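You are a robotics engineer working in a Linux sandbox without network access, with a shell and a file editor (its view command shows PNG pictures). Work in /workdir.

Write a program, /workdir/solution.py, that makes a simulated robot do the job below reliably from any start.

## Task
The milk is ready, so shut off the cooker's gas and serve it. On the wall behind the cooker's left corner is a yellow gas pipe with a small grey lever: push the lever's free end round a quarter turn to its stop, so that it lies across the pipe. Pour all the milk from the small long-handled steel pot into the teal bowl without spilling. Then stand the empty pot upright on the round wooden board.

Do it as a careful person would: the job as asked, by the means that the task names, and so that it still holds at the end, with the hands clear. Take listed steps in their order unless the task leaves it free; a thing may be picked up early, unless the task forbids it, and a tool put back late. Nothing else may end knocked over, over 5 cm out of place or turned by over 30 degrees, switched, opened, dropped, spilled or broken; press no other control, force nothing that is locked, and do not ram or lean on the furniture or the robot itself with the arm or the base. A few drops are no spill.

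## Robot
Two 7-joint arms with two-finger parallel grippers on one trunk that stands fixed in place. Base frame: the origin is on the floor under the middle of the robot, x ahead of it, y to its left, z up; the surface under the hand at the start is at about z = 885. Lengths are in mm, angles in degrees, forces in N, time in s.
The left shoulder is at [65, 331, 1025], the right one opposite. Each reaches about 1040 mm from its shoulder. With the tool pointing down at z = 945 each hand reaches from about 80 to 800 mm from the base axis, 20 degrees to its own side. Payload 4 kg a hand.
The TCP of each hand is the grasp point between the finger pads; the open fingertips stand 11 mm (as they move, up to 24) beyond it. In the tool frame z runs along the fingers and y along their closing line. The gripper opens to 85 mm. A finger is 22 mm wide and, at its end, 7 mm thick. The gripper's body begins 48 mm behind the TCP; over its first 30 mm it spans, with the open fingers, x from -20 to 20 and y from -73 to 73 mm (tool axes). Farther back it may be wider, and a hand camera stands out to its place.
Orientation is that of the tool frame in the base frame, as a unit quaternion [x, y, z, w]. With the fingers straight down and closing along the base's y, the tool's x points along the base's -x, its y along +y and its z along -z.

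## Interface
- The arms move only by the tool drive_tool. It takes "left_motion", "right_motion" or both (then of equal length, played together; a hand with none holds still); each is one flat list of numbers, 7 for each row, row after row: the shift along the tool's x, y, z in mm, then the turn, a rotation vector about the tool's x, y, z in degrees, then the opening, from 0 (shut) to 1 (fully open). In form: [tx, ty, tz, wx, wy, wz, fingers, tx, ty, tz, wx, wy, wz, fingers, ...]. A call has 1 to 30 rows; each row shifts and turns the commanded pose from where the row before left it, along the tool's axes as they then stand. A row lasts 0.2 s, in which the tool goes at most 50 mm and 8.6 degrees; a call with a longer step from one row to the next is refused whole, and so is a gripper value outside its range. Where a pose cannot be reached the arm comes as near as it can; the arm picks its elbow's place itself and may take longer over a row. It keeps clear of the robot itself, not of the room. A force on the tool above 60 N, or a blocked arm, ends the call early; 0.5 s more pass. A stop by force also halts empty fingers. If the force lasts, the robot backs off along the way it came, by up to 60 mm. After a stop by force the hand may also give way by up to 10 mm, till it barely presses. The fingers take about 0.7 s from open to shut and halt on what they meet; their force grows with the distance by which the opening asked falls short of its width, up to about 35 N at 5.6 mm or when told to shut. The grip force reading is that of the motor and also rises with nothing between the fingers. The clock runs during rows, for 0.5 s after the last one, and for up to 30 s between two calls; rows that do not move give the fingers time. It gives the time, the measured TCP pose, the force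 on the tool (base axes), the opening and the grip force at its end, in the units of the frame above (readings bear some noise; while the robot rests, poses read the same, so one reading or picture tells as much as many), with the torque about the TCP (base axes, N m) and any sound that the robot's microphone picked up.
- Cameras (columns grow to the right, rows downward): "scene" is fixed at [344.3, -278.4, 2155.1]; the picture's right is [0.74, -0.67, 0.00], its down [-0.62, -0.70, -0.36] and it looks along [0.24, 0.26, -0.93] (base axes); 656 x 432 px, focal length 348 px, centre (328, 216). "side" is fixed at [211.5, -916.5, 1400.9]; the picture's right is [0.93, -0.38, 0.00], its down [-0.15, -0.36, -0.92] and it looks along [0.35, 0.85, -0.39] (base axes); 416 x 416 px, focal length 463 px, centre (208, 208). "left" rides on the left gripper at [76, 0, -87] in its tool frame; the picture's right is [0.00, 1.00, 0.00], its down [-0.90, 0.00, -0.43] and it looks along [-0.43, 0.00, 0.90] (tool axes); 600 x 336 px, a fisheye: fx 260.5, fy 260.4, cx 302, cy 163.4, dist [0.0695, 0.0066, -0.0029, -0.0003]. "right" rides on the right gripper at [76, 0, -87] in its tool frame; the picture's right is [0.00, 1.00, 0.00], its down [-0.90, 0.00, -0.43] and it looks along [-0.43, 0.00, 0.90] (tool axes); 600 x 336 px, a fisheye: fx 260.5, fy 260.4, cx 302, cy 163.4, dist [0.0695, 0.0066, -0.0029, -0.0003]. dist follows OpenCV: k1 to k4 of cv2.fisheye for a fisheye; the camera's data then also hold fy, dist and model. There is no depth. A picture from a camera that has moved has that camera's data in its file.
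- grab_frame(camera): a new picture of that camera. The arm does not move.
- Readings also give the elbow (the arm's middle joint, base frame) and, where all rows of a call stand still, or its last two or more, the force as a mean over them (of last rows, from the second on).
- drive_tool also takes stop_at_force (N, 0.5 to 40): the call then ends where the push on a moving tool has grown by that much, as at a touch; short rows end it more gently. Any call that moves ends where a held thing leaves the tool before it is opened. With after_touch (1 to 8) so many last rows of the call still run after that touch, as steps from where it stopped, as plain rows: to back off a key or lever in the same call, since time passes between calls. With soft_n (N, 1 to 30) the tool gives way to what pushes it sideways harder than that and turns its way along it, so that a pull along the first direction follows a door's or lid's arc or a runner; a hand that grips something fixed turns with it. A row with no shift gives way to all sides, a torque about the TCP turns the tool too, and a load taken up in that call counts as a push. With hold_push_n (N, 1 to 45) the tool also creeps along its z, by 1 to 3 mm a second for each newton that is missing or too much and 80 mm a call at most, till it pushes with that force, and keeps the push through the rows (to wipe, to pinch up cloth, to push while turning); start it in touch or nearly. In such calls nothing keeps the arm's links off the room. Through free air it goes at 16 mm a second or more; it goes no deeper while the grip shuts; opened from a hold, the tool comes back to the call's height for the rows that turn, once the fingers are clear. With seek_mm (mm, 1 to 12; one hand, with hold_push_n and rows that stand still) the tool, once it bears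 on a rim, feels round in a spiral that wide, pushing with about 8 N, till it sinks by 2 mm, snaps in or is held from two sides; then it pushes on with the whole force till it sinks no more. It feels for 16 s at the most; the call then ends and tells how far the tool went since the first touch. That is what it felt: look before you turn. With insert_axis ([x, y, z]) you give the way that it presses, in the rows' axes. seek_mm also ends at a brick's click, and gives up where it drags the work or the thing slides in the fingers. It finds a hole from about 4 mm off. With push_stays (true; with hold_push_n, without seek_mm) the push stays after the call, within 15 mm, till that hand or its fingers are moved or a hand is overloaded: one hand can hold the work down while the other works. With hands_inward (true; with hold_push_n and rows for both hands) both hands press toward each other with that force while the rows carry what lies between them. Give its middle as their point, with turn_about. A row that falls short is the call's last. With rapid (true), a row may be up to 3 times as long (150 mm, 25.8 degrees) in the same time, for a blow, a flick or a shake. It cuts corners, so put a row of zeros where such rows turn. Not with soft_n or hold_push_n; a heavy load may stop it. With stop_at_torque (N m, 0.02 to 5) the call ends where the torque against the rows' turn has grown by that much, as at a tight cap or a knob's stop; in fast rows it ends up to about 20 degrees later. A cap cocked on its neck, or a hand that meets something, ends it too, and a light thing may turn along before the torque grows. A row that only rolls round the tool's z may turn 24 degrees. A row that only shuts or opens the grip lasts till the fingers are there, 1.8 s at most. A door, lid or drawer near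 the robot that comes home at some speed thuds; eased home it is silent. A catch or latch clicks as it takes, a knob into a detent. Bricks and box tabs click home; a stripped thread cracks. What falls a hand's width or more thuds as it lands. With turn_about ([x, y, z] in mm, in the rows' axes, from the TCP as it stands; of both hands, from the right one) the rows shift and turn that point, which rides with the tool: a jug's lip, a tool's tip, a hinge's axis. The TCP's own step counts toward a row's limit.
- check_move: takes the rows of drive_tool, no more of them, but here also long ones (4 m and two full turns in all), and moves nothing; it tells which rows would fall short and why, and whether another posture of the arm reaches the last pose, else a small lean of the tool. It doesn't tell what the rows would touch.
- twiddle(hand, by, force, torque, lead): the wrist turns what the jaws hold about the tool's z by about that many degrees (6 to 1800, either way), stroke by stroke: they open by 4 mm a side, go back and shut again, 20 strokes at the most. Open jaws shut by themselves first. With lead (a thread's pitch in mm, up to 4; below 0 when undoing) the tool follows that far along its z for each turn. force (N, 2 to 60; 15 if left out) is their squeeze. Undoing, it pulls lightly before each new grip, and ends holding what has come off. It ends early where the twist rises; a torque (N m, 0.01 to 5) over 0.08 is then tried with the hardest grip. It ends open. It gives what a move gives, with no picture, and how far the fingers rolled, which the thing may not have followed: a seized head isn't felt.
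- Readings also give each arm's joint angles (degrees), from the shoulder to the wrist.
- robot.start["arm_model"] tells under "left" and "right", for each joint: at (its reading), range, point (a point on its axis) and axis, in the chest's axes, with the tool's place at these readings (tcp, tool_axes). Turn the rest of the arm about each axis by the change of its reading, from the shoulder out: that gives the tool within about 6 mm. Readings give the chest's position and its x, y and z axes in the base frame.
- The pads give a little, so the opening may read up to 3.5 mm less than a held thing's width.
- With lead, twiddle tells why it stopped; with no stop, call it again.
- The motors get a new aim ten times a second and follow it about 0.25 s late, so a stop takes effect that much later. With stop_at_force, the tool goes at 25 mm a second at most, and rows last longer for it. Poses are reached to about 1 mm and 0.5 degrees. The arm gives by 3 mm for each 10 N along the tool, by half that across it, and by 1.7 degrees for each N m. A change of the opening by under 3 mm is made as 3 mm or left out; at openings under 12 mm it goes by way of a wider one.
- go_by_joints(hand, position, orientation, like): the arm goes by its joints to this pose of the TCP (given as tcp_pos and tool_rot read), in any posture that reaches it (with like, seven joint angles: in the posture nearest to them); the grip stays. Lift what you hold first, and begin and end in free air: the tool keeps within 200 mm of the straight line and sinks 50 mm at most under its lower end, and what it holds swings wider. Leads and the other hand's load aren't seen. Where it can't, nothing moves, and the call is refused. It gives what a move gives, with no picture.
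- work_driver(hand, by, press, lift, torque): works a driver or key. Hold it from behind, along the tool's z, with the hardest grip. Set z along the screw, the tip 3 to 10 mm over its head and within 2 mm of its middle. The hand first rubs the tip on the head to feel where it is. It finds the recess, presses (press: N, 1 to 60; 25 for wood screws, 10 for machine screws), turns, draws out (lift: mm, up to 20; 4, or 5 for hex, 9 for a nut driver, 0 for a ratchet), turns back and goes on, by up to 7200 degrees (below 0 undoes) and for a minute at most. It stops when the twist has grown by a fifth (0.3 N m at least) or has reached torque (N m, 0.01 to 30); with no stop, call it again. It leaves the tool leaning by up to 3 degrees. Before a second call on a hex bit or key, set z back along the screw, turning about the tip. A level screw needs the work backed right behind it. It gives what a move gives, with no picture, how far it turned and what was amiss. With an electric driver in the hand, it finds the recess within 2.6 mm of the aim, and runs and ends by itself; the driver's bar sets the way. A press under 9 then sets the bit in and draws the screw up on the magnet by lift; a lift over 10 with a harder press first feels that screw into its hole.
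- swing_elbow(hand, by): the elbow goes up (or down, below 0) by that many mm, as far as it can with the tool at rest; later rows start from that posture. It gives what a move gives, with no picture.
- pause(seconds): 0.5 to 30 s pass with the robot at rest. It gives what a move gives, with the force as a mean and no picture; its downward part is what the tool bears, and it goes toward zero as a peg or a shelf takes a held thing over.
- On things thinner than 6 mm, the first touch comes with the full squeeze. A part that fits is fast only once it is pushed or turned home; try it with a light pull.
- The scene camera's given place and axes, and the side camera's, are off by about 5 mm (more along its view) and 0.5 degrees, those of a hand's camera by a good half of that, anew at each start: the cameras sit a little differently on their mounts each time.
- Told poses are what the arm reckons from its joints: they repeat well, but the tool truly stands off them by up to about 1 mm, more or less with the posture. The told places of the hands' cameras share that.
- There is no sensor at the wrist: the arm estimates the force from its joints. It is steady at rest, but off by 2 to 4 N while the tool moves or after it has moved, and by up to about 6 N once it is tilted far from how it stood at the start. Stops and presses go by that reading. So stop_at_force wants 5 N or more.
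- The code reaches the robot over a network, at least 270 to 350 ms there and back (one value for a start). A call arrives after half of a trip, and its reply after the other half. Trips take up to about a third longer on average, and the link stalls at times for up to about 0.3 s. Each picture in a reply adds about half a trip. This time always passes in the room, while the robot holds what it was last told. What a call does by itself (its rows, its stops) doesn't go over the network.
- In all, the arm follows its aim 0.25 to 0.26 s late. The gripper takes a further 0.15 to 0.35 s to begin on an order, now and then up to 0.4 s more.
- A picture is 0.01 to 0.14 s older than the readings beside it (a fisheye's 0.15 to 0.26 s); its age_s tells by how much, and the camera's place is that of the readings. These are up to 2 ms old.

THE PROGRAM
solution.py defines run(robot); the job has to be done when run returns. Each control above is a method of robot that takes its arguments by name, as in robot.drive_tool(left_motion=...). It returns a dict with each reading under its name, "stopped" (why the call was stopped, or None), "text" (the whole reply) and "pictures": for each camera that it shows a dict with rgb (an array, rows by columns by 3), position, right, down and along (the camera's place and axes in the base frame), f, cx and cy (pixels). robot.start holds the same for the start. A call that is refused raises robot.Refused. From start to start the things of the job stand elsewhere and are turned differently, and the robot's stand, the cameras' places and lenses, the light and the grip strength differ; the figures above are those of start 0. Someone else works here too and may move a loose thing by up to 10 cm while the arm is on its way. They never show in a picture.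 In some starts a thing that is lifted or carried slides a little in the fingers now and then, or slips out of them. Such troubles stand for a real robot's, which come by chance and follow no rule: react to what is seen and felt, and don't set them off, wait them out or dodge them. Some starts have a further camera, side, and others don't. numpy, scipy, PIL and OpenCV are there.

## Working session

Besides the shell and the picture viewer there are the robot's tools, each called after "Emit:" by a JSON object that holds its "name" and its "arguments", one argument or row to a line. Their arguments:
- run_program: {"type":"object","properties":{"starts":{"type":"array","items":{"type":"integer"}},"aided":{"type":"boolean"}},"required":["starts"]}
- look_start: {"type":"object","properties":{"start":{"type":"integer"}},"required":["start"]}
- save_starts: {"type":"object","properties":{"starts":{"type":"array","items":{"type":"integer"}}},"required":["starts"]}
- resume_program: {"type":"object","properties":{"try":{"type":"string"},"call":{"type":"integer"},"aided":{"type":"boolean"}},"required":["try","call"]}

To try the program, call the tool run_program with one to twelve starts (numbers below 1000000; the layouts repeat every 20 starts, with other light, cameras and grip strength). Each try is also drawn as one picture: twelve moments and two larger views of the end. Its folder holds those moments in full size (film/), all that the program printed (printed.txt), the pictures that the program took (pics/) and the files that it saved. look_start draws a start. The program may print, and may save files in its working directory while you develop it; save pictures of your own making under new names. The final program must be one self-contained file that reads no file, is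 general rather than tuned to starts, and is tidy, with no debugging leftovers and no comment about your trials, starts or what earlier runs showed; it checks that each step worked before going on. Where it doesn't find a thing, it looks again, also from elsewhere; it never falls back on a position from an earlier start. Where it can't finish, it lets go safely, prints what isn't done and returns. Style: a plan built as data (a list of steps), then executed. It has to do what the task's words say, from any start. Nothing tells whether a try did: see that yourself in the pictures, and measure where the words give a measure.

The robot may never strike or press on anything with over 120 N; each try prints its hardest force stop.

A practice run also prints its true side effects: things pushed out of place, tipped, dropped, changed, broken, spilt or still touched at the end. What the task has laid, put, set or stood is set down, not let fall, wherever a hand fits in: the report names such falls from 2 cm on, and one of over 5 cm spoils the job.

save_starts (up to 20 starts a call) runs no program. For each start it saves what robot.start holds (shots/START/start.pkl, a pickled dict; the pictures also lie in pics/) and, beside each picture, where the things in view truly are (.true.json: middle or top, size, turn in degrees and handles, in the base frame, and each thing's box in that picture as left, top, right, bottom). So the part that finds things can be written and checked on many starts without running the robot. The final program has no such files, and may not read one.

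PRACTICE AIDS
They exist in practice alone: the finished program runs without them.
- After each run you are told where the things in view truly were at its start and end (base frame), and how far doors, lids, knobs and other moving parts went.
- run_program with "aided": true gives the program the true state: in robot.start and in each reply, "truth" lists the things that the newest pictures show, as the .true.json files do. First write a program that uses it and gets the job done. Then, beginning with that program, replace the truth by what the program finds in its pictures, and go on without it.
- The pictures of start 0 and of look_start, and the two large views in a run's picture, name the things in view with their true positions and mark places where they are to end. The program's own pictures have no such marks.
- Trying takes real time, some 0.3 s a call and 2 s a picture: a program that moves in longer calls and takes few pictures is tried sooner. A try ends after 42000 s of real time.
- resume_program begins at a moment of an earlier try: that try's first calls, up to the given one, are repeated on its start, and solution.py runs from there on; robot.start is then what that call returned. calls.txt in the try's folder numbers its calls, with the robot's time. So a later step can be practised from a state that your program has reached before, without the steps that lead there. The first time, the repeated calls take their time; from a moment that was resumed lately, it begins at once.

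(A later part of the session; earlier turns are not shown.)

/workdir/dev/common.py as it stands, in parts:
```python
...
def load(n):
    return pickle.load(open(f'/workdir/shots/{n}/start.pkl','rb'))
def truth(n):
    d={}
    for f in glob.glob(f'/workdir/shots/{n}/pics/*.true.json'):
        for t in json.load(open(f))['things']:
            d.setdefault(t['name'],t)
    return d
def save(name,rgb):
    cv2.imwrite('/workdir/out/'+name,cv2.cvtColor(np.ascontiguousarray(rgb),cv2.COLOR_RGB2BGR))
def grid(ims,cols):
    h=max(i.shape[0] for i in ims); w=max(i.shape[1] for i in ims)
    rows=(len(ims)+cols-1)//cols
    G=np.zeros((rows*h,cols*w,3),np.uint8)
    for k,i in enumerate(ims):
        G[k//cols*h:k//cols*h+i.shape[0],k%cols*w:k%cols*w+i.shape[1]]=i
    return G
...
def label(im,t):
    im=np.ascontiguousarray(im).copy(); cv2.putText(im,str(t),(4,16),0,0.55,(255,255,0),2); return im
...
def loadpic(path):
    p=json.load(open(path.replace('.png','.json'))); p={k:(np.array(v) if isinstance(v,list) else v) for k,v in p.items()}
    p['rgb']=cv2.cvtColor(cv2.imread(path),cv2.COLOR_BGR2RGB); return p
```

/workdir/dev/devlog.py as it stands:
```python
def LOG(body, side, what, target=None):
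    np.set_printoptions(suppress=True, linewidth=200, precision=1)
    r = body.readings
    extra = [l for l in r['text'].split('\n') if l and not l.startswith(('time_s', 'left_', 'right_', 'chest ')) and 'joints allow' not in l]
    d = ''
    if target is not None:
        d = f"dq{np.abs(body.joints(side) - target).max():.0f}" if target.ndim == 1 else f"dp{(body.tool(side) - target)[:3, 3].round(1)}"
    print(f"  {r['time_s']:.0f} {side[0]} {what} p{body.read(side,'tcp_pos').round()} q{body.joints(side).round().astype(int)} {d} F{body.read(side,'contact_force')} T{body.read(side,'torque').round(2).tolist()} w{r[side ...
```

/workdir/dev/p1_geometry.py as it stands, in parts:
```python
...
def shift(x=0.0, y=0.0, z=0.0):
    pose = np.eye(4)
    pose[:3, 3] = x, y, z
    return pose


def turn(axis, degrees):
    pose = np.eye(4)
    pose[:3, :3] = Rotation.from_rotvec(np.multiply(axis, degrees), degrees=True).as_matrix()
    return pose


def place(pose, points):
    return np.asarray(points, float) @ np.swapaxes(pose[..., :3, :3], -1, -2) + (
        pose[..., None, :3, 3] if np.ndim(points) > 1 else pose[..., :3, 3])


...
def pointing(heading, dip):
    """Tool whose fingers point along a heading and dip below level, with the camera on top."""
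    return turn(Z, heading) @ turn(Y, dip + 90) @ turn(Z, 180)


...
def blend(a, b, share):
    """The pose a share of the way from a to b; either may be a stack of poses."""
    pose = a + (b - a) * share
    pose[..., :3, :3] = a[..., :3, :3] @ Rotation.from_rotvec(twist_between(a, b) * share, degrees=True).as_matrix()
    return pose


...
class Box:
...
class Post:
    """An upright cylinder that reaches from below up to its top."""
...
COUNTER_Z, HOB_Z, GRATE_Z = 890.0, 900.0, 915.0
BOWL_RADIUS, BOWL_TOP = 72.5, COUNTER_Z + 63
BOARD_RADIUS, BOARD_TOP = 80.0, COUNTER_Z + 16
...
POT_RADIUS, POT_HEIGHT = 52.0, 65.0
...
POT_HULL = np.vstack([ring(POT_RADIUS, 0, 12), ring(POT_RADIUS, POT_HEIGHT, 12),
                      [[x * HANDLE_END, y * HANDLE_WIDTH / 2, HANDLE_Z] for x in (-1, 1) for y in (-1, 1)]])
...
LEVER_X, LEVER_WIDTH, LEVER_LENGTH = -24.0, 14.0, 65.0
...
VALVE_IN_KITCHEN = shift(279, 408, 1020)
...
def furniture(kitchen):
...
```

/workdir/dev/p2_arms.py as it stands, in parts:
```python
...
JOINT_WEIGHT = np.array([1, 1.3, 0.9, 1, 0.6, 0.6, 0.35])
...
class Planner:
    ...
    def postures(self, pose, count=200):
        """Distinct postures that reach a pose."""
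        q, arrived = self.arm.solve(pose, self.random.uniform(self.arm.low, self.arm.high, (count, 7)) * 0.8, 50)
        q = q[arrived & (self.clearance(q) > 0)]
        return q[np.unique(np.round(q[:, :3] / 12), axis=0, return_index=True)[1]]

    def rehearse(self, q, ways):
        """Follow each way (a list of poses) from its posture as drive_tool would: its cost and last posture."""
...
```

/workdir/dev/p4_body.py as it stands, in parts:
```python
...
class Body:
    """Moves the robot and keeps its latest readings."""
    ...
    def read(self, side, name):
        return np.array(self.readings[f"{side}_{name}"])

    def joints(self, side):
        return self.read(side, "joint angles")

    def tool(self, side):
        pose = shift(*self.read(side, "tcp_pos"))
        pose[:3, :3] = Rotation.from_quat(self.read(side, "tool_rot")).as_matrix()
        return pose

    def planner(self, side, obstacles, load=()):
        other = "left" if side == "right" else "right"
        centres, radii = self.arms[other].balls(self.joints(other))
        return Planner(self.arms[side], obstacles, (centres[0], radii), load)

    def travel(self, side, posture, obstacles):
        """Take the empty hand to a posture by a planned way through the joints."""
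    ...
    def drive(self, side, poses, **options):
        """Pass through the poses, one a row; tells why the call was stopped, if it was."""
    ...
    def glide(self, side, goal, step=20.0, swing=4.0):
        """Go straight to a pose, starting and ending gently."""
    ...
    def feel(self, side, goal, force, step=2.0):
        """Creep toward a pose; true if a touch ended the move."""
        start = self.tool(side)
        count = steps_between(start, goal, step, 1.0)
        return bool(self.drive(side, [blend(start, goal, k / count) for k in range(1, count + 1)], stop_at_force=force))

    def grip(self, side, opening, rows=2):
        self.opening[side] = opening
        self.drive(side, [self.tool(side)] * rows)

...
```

View /workdir/out/a.png

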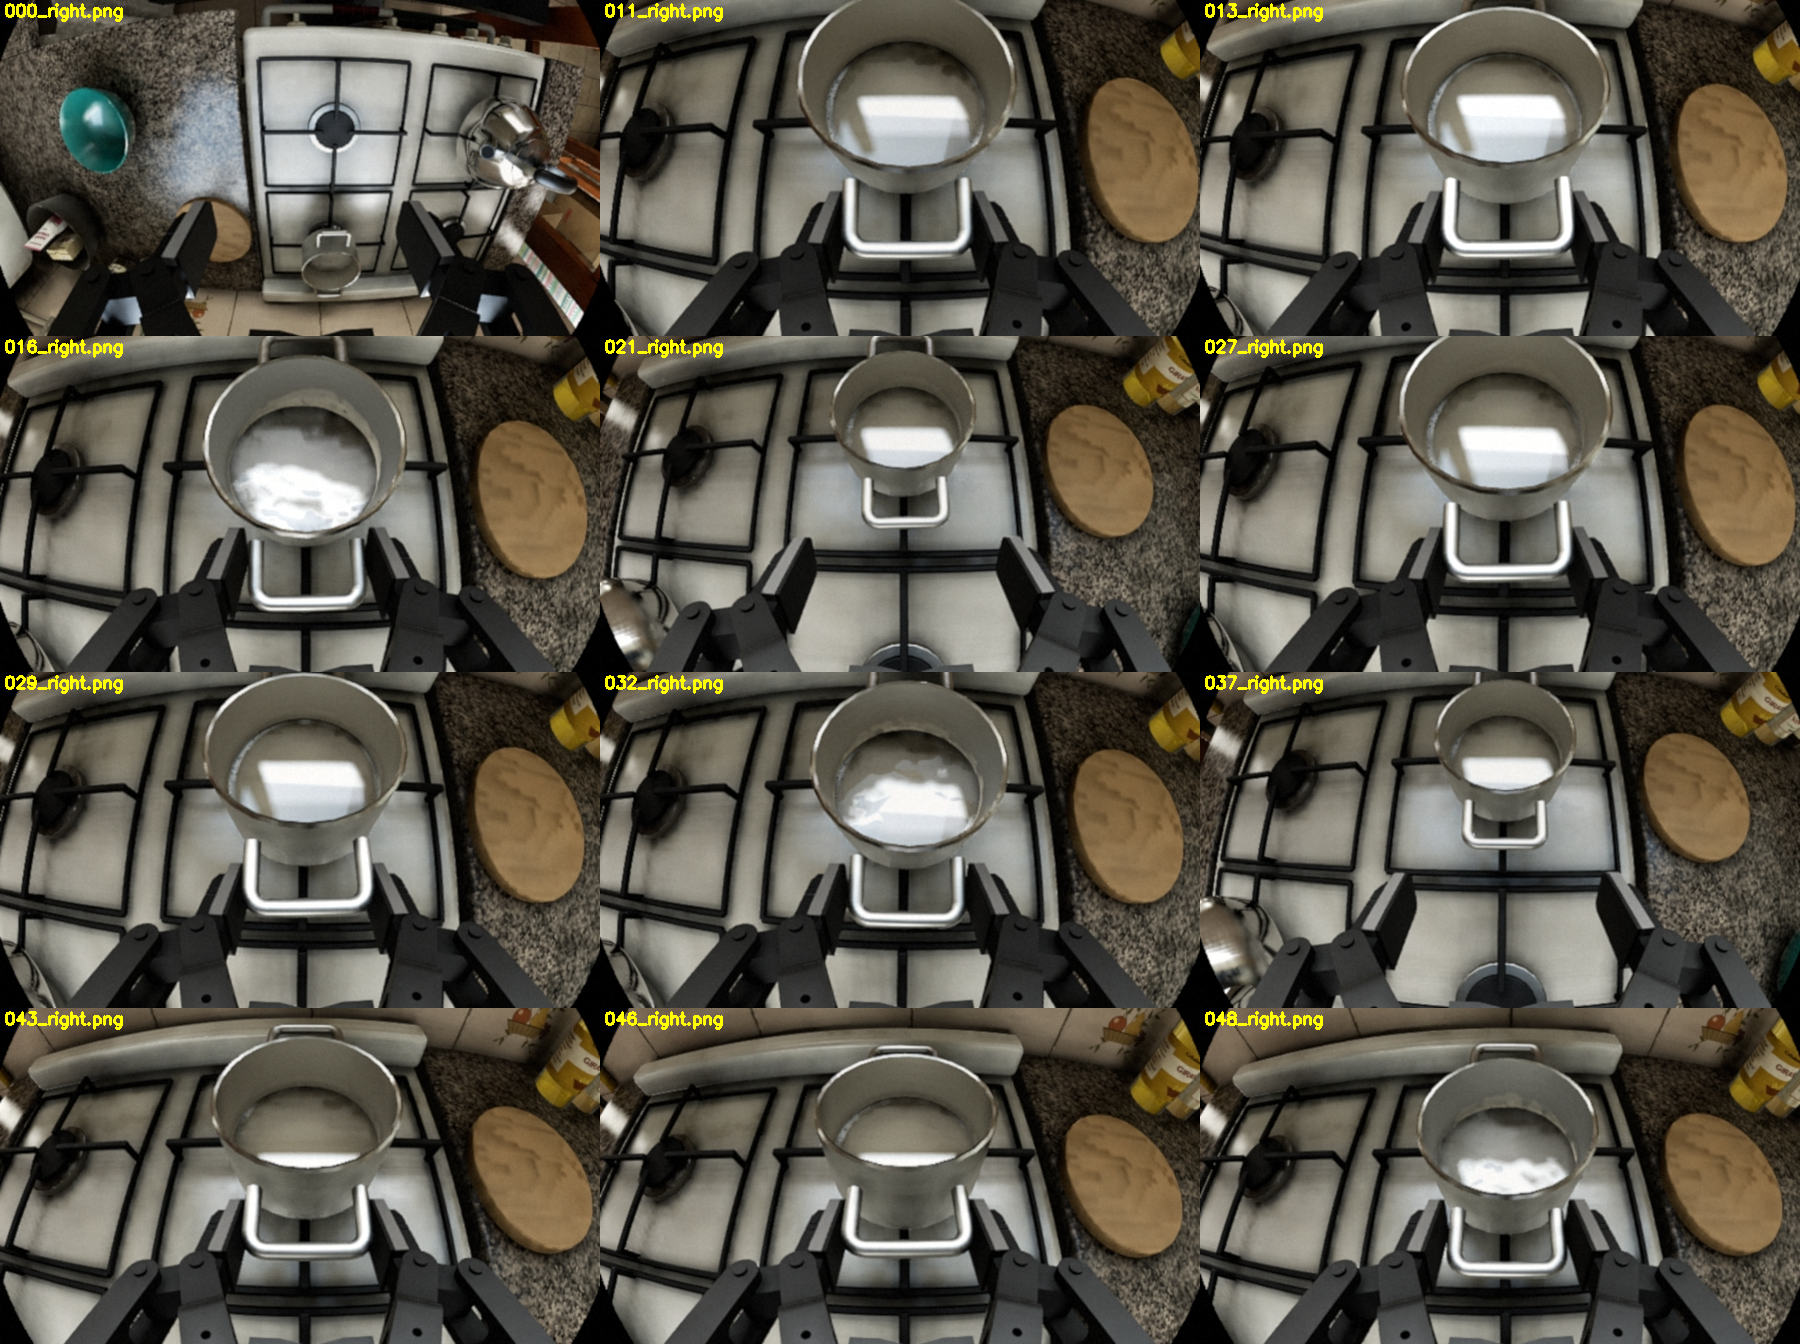

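```bash
cd /workdir; sed -n 1,40p runs/005_start0/printed.txt | cut -c1-220; sed -n 14,30p runs/005_start0/calls.txt | cut -c1-200; ls runs/005_start0
```

```text
16 22 28 1066.0 [ -2.  27.  13. 110.  -1. -24.  -5.]
22 28 31 925.0 [ 19.  29.  38. 105.  13. -10. -31.]
  4 l leg p[ 197.  804. 1182.] q[  77  -40  103   45   42  116 -136] dq0 F[-0.1 -0.4  0.3] T[0.09, -0.01, 0.08] w85.3 g0.0
  8 l leg p[ 220.  836. 1682.] q[ 46 -37  54  39  30  52 -95] dq1 F[-2.8  1.4 -1.3] T[0.33, 0.09, -0.56] w85.3 g0.0
  10 l leg p[  77.  696. 1891.] q[ 35 -36  34  37  27  27 -81] dq0 F[-2.2  1.3 -0.3] T[0.3, 0.53, -0.47] w85.3 g0.0
  12 l leg p[  32.  588. 1958.] q[ 32 -33  24  37  27  15 -75] dq1 F[-3.7  0.7 -1.3] T[0.19, 0.6, -0.67] w85.3 g0.0
  13 l leg p[  38.  523. 1981.] q[ 30 -31  19  39  26   9 -73] dq2 F[-2.7  1.8 -1.2] T[0.27, 0.49, -0.5] w85.3 g0.0
  15 l leg p[ 123.  439. 1984.] q[ 30 -27  14  42  26   7 -70] dq3 F[-2.3  0.  -0.3] T[0.06, 0.58, -0.4] w85.3 g0.0
  17 l leg p[ 360.  348. 1908.] q[ 29 -16  18  54  26   3 -64] dq5 F[-2.   1.  -0.1] T[0.32, 0.74, -0.37] w85.3 g0.0
  20 l leg p[ 779.  398. 1310.] q[ 21  16  31  90  11  -7 -34] dq3 F[-3.2 -0.4  0.2] T[0.08, 0.3, -0.02] w85.3 g0.0
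  23 l leg p[ 736.  484. 1056.] q[ 18  29  36 105  10 -10 -28] dq3 F[-0.9  1.6 -0.9] T[-0.12, -0.03, -0.13] w85.3 g0.0
  26 l drive3 p[ 761.  516. 1054.] q[  9  31  30  99  14  -9 -29] dp[ 0.2  0.5 -1.1] F[-2.3  0.9 -1.2] T[0.2, -0.23, -0.3] w85.3 g0.1
  28 l drive2 p[ 761.  516. 1054.] q[  9  31  30  99  14  -9 -29] dp[-0.1  0.1  0. ] F[-2.3  1.  -1.2] T[0.18, -0.26, -0.28] w0.0 g28.0
  30 l drive4 p[ 787.  518. 1091.] q[  4  30  23  90  15   0 -28] dp[-0.2  0.4  0.6] F[-3.1  0.7 -0.8] T[-0.09, -0.32, -0.23] w0.0 g28.3
  33 l drive9 p[ 814.  529. 1074.] q[  1  35  20  85  15   0 -28] dp[-1.1 -0.2 -0.1] F[-4.3  3.   0.4] T[-0.07, -0.17, -0.48] w0.0 g28.2
  34 l drive5 p[ 812.  524. 1075.] q[  8  36  28  86  13   0 -30] dp[-3.4 21.6 -1.5] F[-0.3 23.3 -2.6] T[0.08, -0.12, -0.34] w0.0 g28.3
  36 l drive5 p[ 817.  475. 1079.] q[ 13  35  30  87  12   0 -31] dp[ 1.6 -6.5  7.9] F[ 0.  16.4  4.8] T[0.13, 0.17, -0.31] w0.0 g28.3
  38 l drive5 p[ 817.  462. 1064.] q[ 18  37  35  89   9  -3 -32] dp[ 1.8 -2.3  8.4] F[ 2.2 14.5 12.9] T[0.16, 0.05, -0.18] w0.0 g28.5
[21.4]
  44 l drive22 p[ 818.  451. 1045.] q[ 20  39  37  91   8  -6 -32] dp[ 2.9 -6.5 13.5] F[-0.5  0.6  1.2] T[-0.07, 0.28, -0.2] w0.0 g27.6 stopped in row 22 (left hand): the force on the tool changed by as much as was asked
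stop at [ 2.9 -6.5  3.5] [-0.0]
  46 l drive2 p[ 815.  460. 1057.] q[ 18  37  35  89   9  -1 -32] dp[-0.4  2.1 -0.2] F[ 0.2 -0.2 -1. ] T[0.05, 0.1, -0.02] w0.0 g28.1
  48 l drive6 p[ 736.  484. 1054.] q[ 19  29  37 105  10 -11 -29] dp[-0.1 -1.3 -0.7] F[-1.1  1.4 -0.9] T[0.01, 0.11, -0.23] w0.0 g28.7
  50 l drive2 p[ 736.  483. 1054.] q[ 19  29  37 105  10 -11 -29] dp[ 0.3 -0.3  0.2] F[-1.2  1.5 -0.7] T[0.01, 0.13, -0.25] w85.3 g0.1
35 inf 396.0 [  10.   35.  -59.  113.   98.   69. -120.] (-150, 1) 0
50 1867.0 224.0 [   3.   34.  -63.   97. -104.  -64.   88.] (-120, -1) 1
  61 r leg p[ 532.  216. 1262.] q[ 14  23 -40  86 -56   7 110] dq4 F[-1.   0.9  0.1] T[-0.05, 0.2, -0.22] w85.3 g0.0
  66 r leg p[ 564.  -40. 1030.] q[   5   32  -60   98 -106  -62   88] dq3 F[-0.2  1.5  0.4] T[0.19, 0.13, 0.01] w85.3 g0.1
  69 r drive8 p[615. -40. 968.] q[  6  41 -55  95 -97 -59  85] dp[-0.4  0.1 -0.7] F[-0.9  0.6  0.4] T[0.1, 0.06, 0.12] w85.3 g0.1
  72 r drive4 p[614. -40. 969.] q[  6  41 -55  96 -97 -59  85] dp[-0.1 -0.1  0.4] F[-1.1  0.4  0.4] T[0.11, 0.02, 0.14] w58.0 g34.7
  75 r drive9 p[ 616.  -40. 1039.] q[   4   36  -59   89 -105  -62   95] dp[ 0.6 -0.1 -0.1] F[-1.   0.2 -3.3] T[0.21, 0.17, 0.07] w58.0 g34.0
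POT [649.0, -40.0, 981.0] 0.0 54 expect [ 685.7  -40.  1017.7] {'yaw': 0.0, 'tilt': 54, 'foot_top_z': [890.0, 1072.0]}
  80 r drive16 p[ 560. -186. 1030.] q[  14   38  -44   80 -119  -94   56] dp[-0.  -0.5 -0.4] F[-1.4  1.1 -2.8] T[0.2, -0.14, 0.14] w58.0 g34.8
  84 r drive16 p[ 504. -330. 1022.] q[   3   43  -30   66 -140 -111   30] dp[-0.1  1.1  0.5] F[ 0.3  0.2 -1.4] T[0.25, -0.25, 0.24] w58.0 g33.8
POT [489.0, -357.0, 963.0] -117.0 56 expect [ 469.3 -391.1 1000.4] {'yaw': -117.0, 'tilt': 56, 'foot_top_z': [871.0, 1055.0]}
  90 r drive20 p[ 499. -332. 1054.] q[   3   26  -32   88 -133  -90    7] dp[-0.1 -0.8  0.9] F[-1.1  1.1 -1.9] T[0.11, -0.21, 0.24] w58.0 g34.5
POT [515.0, -362.0, 996.0] -72.0 71 expect [ 478.  -393.8 1021.4] {'yaw': -72.0, 'tilt': 71, 'foot_top_z': [889.0, 1104.0]}
  95 r drive20 p[ 475. -328. 1061.] q[  12   16  -31  114 -117  -78  -32] dp[-0.  -0.2 -0.1] F[-0.4 -1.2 -1.9] T[0.42, -0.03, 0.21] w58.0 g33.5
POT [516.0, -362.0, 1022.0] -48.0 88 expect [ 471.9 -392.8 1028.2] {'yaw': -48.0, 'tilt': 88, 'foot_top_z': [928.0, 1116.0]}
  101 r drive20 p[ 438. -322. 1050.] q[  30   25  -29  134 -102  -92  -86] dp[ 0.4  0.4 -0.5] F[-1.2  1.4 -1.9] T[0.41, 0.01, 0.31] w58.0 g33.6
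14 29.9 s drive_tool
15 32.6 s drive_tool
16 34.4 s drive_tool
17 36.2 s drive_tool
18 38.2 s drive_tool
19 38.5 s grab_frame
20 44.2 s drive_tool
21 44.5 s grab_frame
22 45.9 s drive_tool
23 47.9 s drive_tool
24 50.1 s drive_tool
25 50.5 s grab_frame
26 61.3 s go_by_joints
27 65.8 s go_by_joints
28 66.2 s grab_frame
29 68.8 s drive_tool
30 69.2 s grab_frame
calls.txt
film
film.png
pics
printed.txt
solution.py
```

```bash
cd /workdir/dev; python -c "
from common import *
fs=[f'/workdir/runs/005_start0/pics/{k}_left.png' for k in ('013','016','025','033')]
save('a.png',grid([label(loadpic(f)['rgb'],f[-13:]) for f in fs],2))"
```

```text
(no output)
```

View /workdir/out/a.png

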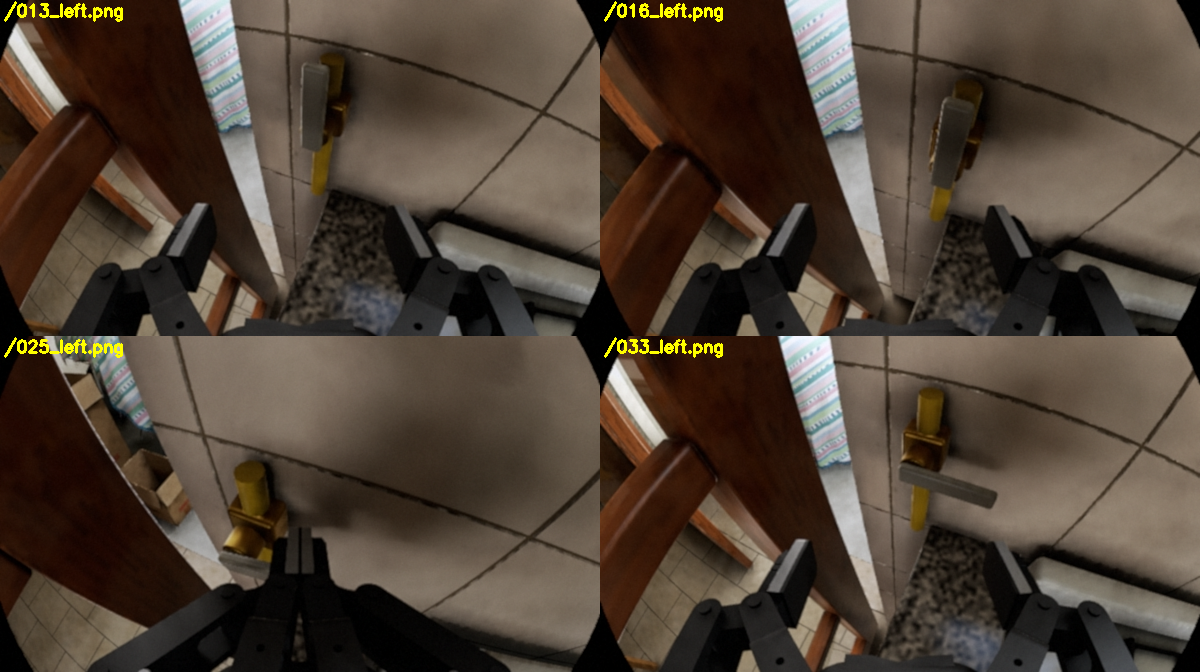

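```bash
cd /workdir/dev; cat > e4.py <<'EOF'
import pickle
View = lambda p: p

def lever_tip(valve, angle, hand, radius=50.0, off=0.0):
    a = np.radians(angle)
    along, ahead = np.array([0, -np.sin(a), np.cos(a)]), np.array([0, -np.cos(a), -np.sin(a)])
    support = LEVER_WIDTH / 2 + 7 * abs(np.cos(a)) + 11 * abs(np.sin(a))
    return valve @ shift(*(LEVER_X * X + radius * along - (support + off) * ahead)) @ hand @ shift(z=-8)

def rim_hold(side, dip):
    return turn(Z, side * 20) @ shift(-6, -side * 50, 65) @ pointing(0, dip)

def pour_pose(bowl, toward, spout, tilt):
    pose = turn(Y, tilt) @ shift(-POT_RADIUS, 0, -POT_HEIGHT) @ turn(Z, -spout)
    low = place(pose, POT_HULL)[:, 2].min()
    return shift(bowl[0], bowl[1], BOWL_TOP + 14 - low) @ turn(Z, toward) @ shift(-20) @ pose

def plan_serve(body, room, pot, bowl, board):
    best = []
    for side in (1, -1):
        for dip in (40, 55):
            hold = rim_hold(side, dip)
            P = body.planner('right', room)
            first = pot @ hold @ shift(z=-110)
            q = P.postures(first)
            if not len(q): continue
            c0, q1 = P.rehearse(q, [[pot @ hold, shift(z=60) @ pot @ hold]])
            c0 = c0 + 0.3 * np.linalg.norm((q - body.joints('right')) * JOINT_WEIGHT, axis=1)
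            k = np.argsort(c0)[:16]; k = k[np.isfinite(c0[k])]
            if not len(k): continue
            q, q1, c0 = q[k], q1[k], c0[k]
            P = body.planner('right', room, place(np.linalg.inv(hold), POT_HULL))
            opts = [side * 65 + a for a in range(-90, 76, 15)]
            ways = np.array([[pour_pose(bowl, h, side * 65, t) @ hold for t in (0, 30, 60, 90, 115, 60, 0)] for h in opts])
            c1, q2 = P.rehearse(np.repeat(q1, len(opts), 0), np.tile(ways, (len(q1), 1, 1, 1)))
            c = c1 + np.repeat(c0, len(opts)); k = c.argmin()
            print(side, dip, c[k].round(), c0[k // len(opts)].round(), q[k // len(opts)].round(), opts[k % len(opts)], np.isfinite(c).sum())
            best.append((c[k], side, hold, q[k // len(opts)]))
    return min(best, key=lambda b: b[0])[1:]

def run(robot):
    T = {t['name']: t for t in robot.start['truth']}
    body = Body(robot); data = []
    def look(tag, *cams):
        for cam in cams:
            r = robot.grab_frame(camera=cam); now = {t['name']: t for t in r['truth']}
            for n, t in now.items():
                if n in ('bowl', 'round serving board') and np.abs(np.subtract(t['centre'], T[n]['centre'])).max() > 1.5: print('MOVED', n, T[n]['centre'], t['centre'], t['yaw'] - T[n]['yaw'], 'at', tag)
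            T.update(now)
            data.append(dict(tag=tag, cam=cam, pic=r['pictures'][cam], truth=dict(T), tool={s: body.tool(s) for s in body.arms}, width=body.read('right', 'grip_width'), q={s: body.joints(s) for s in body.arms}))
    def true_pot():
        t = T['small pot']; return shift(*t['centre'][:2], t['foot_top_z'][0]) @ turn(Z, (t['yaw'] + 90) % 180 - 90)
    try:
        valve = shift(*T['cooker gas valve']['pivot']); kitchen = valve @ np.linalg.inv(VALVE_IN_KITCHEN)
        room = furniture(kitchen); pot = true_pot()
        P = body.planner('left', room + [Post(pot[:3, 3], 90, 985)])
        best = []
        for h, d in [(16, 22), (22, 28)]:
            hand = pointing(h, d)
            way = [valve @ shift(-110, -25, 35) @ hand, valve @ shift(-85, 5, 35) @ hand, lever_tip(valve, 0, hand, off=8) @ shift(z=-35), lever_tip(valve, 0, hand, off=8)]
            way += [lever_tip(valve, a, hand) for a in (30, 60, 90)] + [lever_tip(valve, 90, hand, off=15), valve @ shift(-110, -25, 35) @ hand]
            q = P.postures(way[0]); cost, _ = P.rehearse(q, [way])
            cost = cost + 0.5 * np.linalg.norm((q - body.joints('left')) * JOINT_WEIGHT, axis=1)
            best.append((cost.min(), q[cost.argmin()], hand, way))
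        cost, q, hand, way = min(best, key=lambda b: b[0])
        body.travel('left', q, room); look('valve0', 'left')
        body.glide('left', way[1]); look('valve1', 'left')
        body.grip('left', 0)
        body.glide('left', way[2]); body.feel('left', way[3], 8, 4)
        angles = np.arange(-10, 101.0); arc = np.array([lever_tip(valve, a, hand) for a in angles])
        def reached(): return angles[np.linalg.norm(arc[:, :3, 3] - body.tool('left')[:3, 3], axis=1).argmin()]
        for _ in range(20):
            a = reached()
            if a > 72: break
            if body.drive('left', [blend(body.tool('left'), lever_tip(valve, a + 12, hand), s) for s in (0.33, 0.67, 1)]): break
        body.feel('left', lever_tip(valve, 90, hand, off=-25), 15, 2)
        look('valve2', 'left'); print('VALVE', reached(), T['cooker gas valve']['now'])
        body.glide('left', way[-2]); body.glide('left', way[-1]); body.grip('left', 1); look('valve3', 'left', 'scene', 'right')

        def things():
            bowl, board = T['bowl']['centre'], T['round serving board']['centre']
            return room + [Post(bowl, 75, BOWL_TOP), Post(board, 80, BOARD_TOP), Box((max(board[0] + 110 - kitchen[0, 3], 50), -700, 890), (293, -455, 1125), kitchen), Post(place(kitchen, np.array([70, -735, 0])), 110, 1010)]
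        pot = true_pot()
        side, hold, q = plan_serve(body, things(), pot, T['bowl']['centre'], T['round serving board']['centre'])
        body.travel('right', q, things() + [Post(pot[:3, 3], 60, 985)]); look('pot0', 'right', 'scene')
        body.opening['right'] = 0.45
        for back in (110, 50, 50):
            if np.abs(true_pot() - pot).max() > 1.5: print('MOVED pot', pot[:3, 3], T['small pot'])
            pot = true_pot()
            if back == 110 or np.linalg.norm((body.tool('right') - pot @ hold @ shift(z=-back))[:3, 3]) > 3:
                body.glide('right', pot @ hold @ shift(z=-back)); look(f'pot{back}', 'right')
        if body.feel('right', pot @ hold, 8, 4): print('TOUCH')
        body.grip('right', 0, 4)
        def tell(tag, *cams):
            look(tag, 'right', *cams); t = T['small pot']; e = body.tool('right') @ np.linalg.inv(hold)
            print('POT', tag, (np.array(t['centre']) - place(e, np.array([0, 0, 32.5]))).round(1), 'tilt', t['tilt'], np.degrees(np.arccos(min(1, e[2, 2]))).round(), 'w', body.read('right', 'grip_width'), 'F', body.read('right', 'contact_force'))
        tell('shut')
        body.glide('right', shift(z=60) @ pot @ hold, 10); tell('lift', 'scene')
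        P = body.planner('right', things(), place(np.linalg.inv(hold), POT_HULL))
        bowl = T['bowl']['centre']; opts = [side * 65 + a for a in range(-90, 76, 15)]
        c, _ = P.rehearse(np.tile(body.joints('right'), (len(opts), 1)), [[pour_pose(bowl, h, side * 65, t) @ hold for t in (0, 30, 60, 90, 115, 60, 0)] for h in opts])
        h = opts[c.argmin()]; print('pour', h, c.round())
        body.glide('right', pour_pose(bowl, h, side * 65, 0) @ hold, 15); tell('over', 'scene')
        if T['bowl']['centre'] != bowl:
            bowl = T['bowl']['centre']; body.glide('right', pour_pose(bowl, h, side * 65, 0) @ hold, 15); tell('over', 'scene')
        for a, b, n in [(0, 30, 12), (30, 60, 20), (60, 90, 20), (90, 115, 12)]:
            body.drive('right', [pour_pose(bowl, h, side * 65, t) @ hold for t in np.linspace(a, b, n + 1)[1:]]); tell(f'tilt{b}')
        body.readings = robot.pause(seconds=2); tell('held')
        body.drive('right', [pour_pose(bowl, h, side * 65, t) @ hold for t in np.linspace(115, 0, 30)[1:]]); tell('back', 'scene')
        P = body.planner('right', things(), place(np.linalg.inv(hold), POT_HULL))
        hs = np.arange(-120, 91, 15); board = T['round serving board']['centre']
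        ways = np.array([[shift(*board[:2], z) @ turn(Z, a) @ hold for z in (970, BOARD_TOP)] for a in hs])
        c, _ = P.rehearse(np.tile(body.joints('right'), (len(hs), 1)), ways); print('place', hs[c.argmin()], c.round())
        body.glide('right', ways[c.argmin()][0]); tell('board', 'scene')
        goal = shift(*T['round serving board']['centre'][:2], BOARD_TOP) @ turn(Z, hs[c.argmin()]) @ hold
        body.glide('right', shift(z=15) @ goal, 10); tell('low')
        body.feel('right', shift(z=-10) @ goal, 6, 1.5); tell('down')
        body.grip('right', 0.4, 4)
        body.glide('right', body.tool('right') @ shift(z=-110)); look('end', 'right', 'scene')
    finally:
        pickle.dump(data, open('data.pkl', 'wb'))
EOF
cat p1_geometry.py p2_arms.py p4_body.py devlog.py e4.py > ../solution.py
cat > t_e4.py <<'EOF'
from common import load,truth
import sys,time
exec(open('../solution.py').read())
np.set_printoptions(precision=0,suppress=True,linewidth=190)
class R: pass
for n in map(int,sys.argv[1:]):
    R.start=load(n); T=truth(n); body=Body(R); t0=time.time()
    valve = shift(*T['cooker gas valve']['pivot']); kitchen = valve @ np.linalg.inv(VALVE_IN_KITCHEN); room=furniture(kitchen)
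    pot = shift(*T['small pot']['centre'][:2], GRATE_Z); bowl, board = T['bowl']['centre'], T['round serving board']['centre']
    room+=[Post(bowl,75,BOWL_TOP),Post(board,80,BOARD_TOP),Box((max(board[0]+110-kitchen[0,3],50),-700,890),(293,-455,1125),kitchen),Post(place(kitchen,np.array([70,-735,0])),110,1010)]
    P=body.planner('left',room); q=P.postures(valve @ shift(-110, -25, 35) @ pointing(22,28)); q=q[np.abs(q-[19,29,38,105,13,-10,-31]).sum(1).argmin()]
    body.readings=dict(body.readings); body.readings['left_joint angles']=q
    print(n,bowl,board); plan_serve(body,room,pot,bowl,board); print(time.time()-t0)
EOF
python t_e4.py 0 13 16 9 17 4
```

```text
0 [398.0, -382.0, 922.0] [621.0, -332.0, 898.0]
1 40 1793.0 127.0 [ 22.  14.   1. 111.   8.   4.  -8.] 50 2
1 55 1412.0 102.0 [ 41.  21.  28.  89. -18.  38.  14.] 80 7
-1 40 1720.0 846.0 [ 49.  39.  -8.  70.  59.  68. -97.] -110 16
-1 55 1142.0 97.0 [ 29.  47. -45.  52.  66.  87. -83.] -110 12
7.037790775299072
13 [274.0, -330.0, 922.0] [462.0, -394.0, 898.0]
1 40 inf 134.0 [ -3.   8. -21. 121.  -5.   2.   8.] -25 0
1 55 2476.0 107.0 [-33.  26. -71.  98.  45.  43. -34.] 50 2
-1 40 1906.0 848.0 [  31.   35.  -39.   86.   75.   78. -110.] -65 18
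-1 55 1387.0 93.0 [ 29.  33. -30.  71.  52.  75. -86.] -95 32
7.288362979888916
16 [513.0, -583.0, 922.0] [807.0, -560.0, 898.0]
1 40 1012.0 125.0 [ 21.  42.  64.  86. -91.  63.  86.] 20 63
1 55 1176.0 91.0 [  8.  40.  37.  60. -49.  62.  51.] 35 61
-1 40 1558.0 867.0 [-12.  57. -79.  78. -74. -83.  93.] -95 50
-1 55 987.0 105.0 [ -4.  51. -60.  52.  73.  77. -62.] -95 58
7.309170484542847
9 [523.0, -492.0, 922.0] [717.0, -444.0, 898.0]
1 40 1038.0 129.0 [ 44.  33.  62.  99. -87.  43.  81.] 50 54
1 55 1143.0 91.0 [ 37.  37.  57.  74. -55.  58.  46.] 50 45
-1 40 1598.0 862.0 [ 12.  52. -61.  70. -86. -83.  85.] -110 51
-1 55 1035.0 98.0 [ 20.  47. -33.  47.  55.  76. -67.] -110 39
7.122754812240601
17 [461.0, -414.0, 922.0] [696.0, -214.0, 898.0]
1 40 1527.0 125.0 [ 30.  22.   6. 100.  10.   9. -14.] 50 3
1 55 1294.0 94.0 [ 46.  31.  37.  76. -27.  45.  15.] 50 17
-1 40 1716.0 851.0 [ 35.  58. -53.  48.  92.  91. -92.] -110 18
5.393420934677124
4 [382.0, -482.0, 922.0] [615.0, -319.0, 898.0]
1 40 1791.0 134.0 [ -3.   8. -21. 121.  -4.   2.   8.] 50 3
1 55 1238.0 96.0 [ 42.  12.  32. 101. -18.  35.  18.] 35 25
-1 40 1695.0 884.0 [  47.   31.  -12.   86.   62.   66. -105.] -125 22
-1 55 1110.0 97.0 [ 19.  39. -53.  71.  66.  84. -92.] -125 26
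6.724694728851318
```

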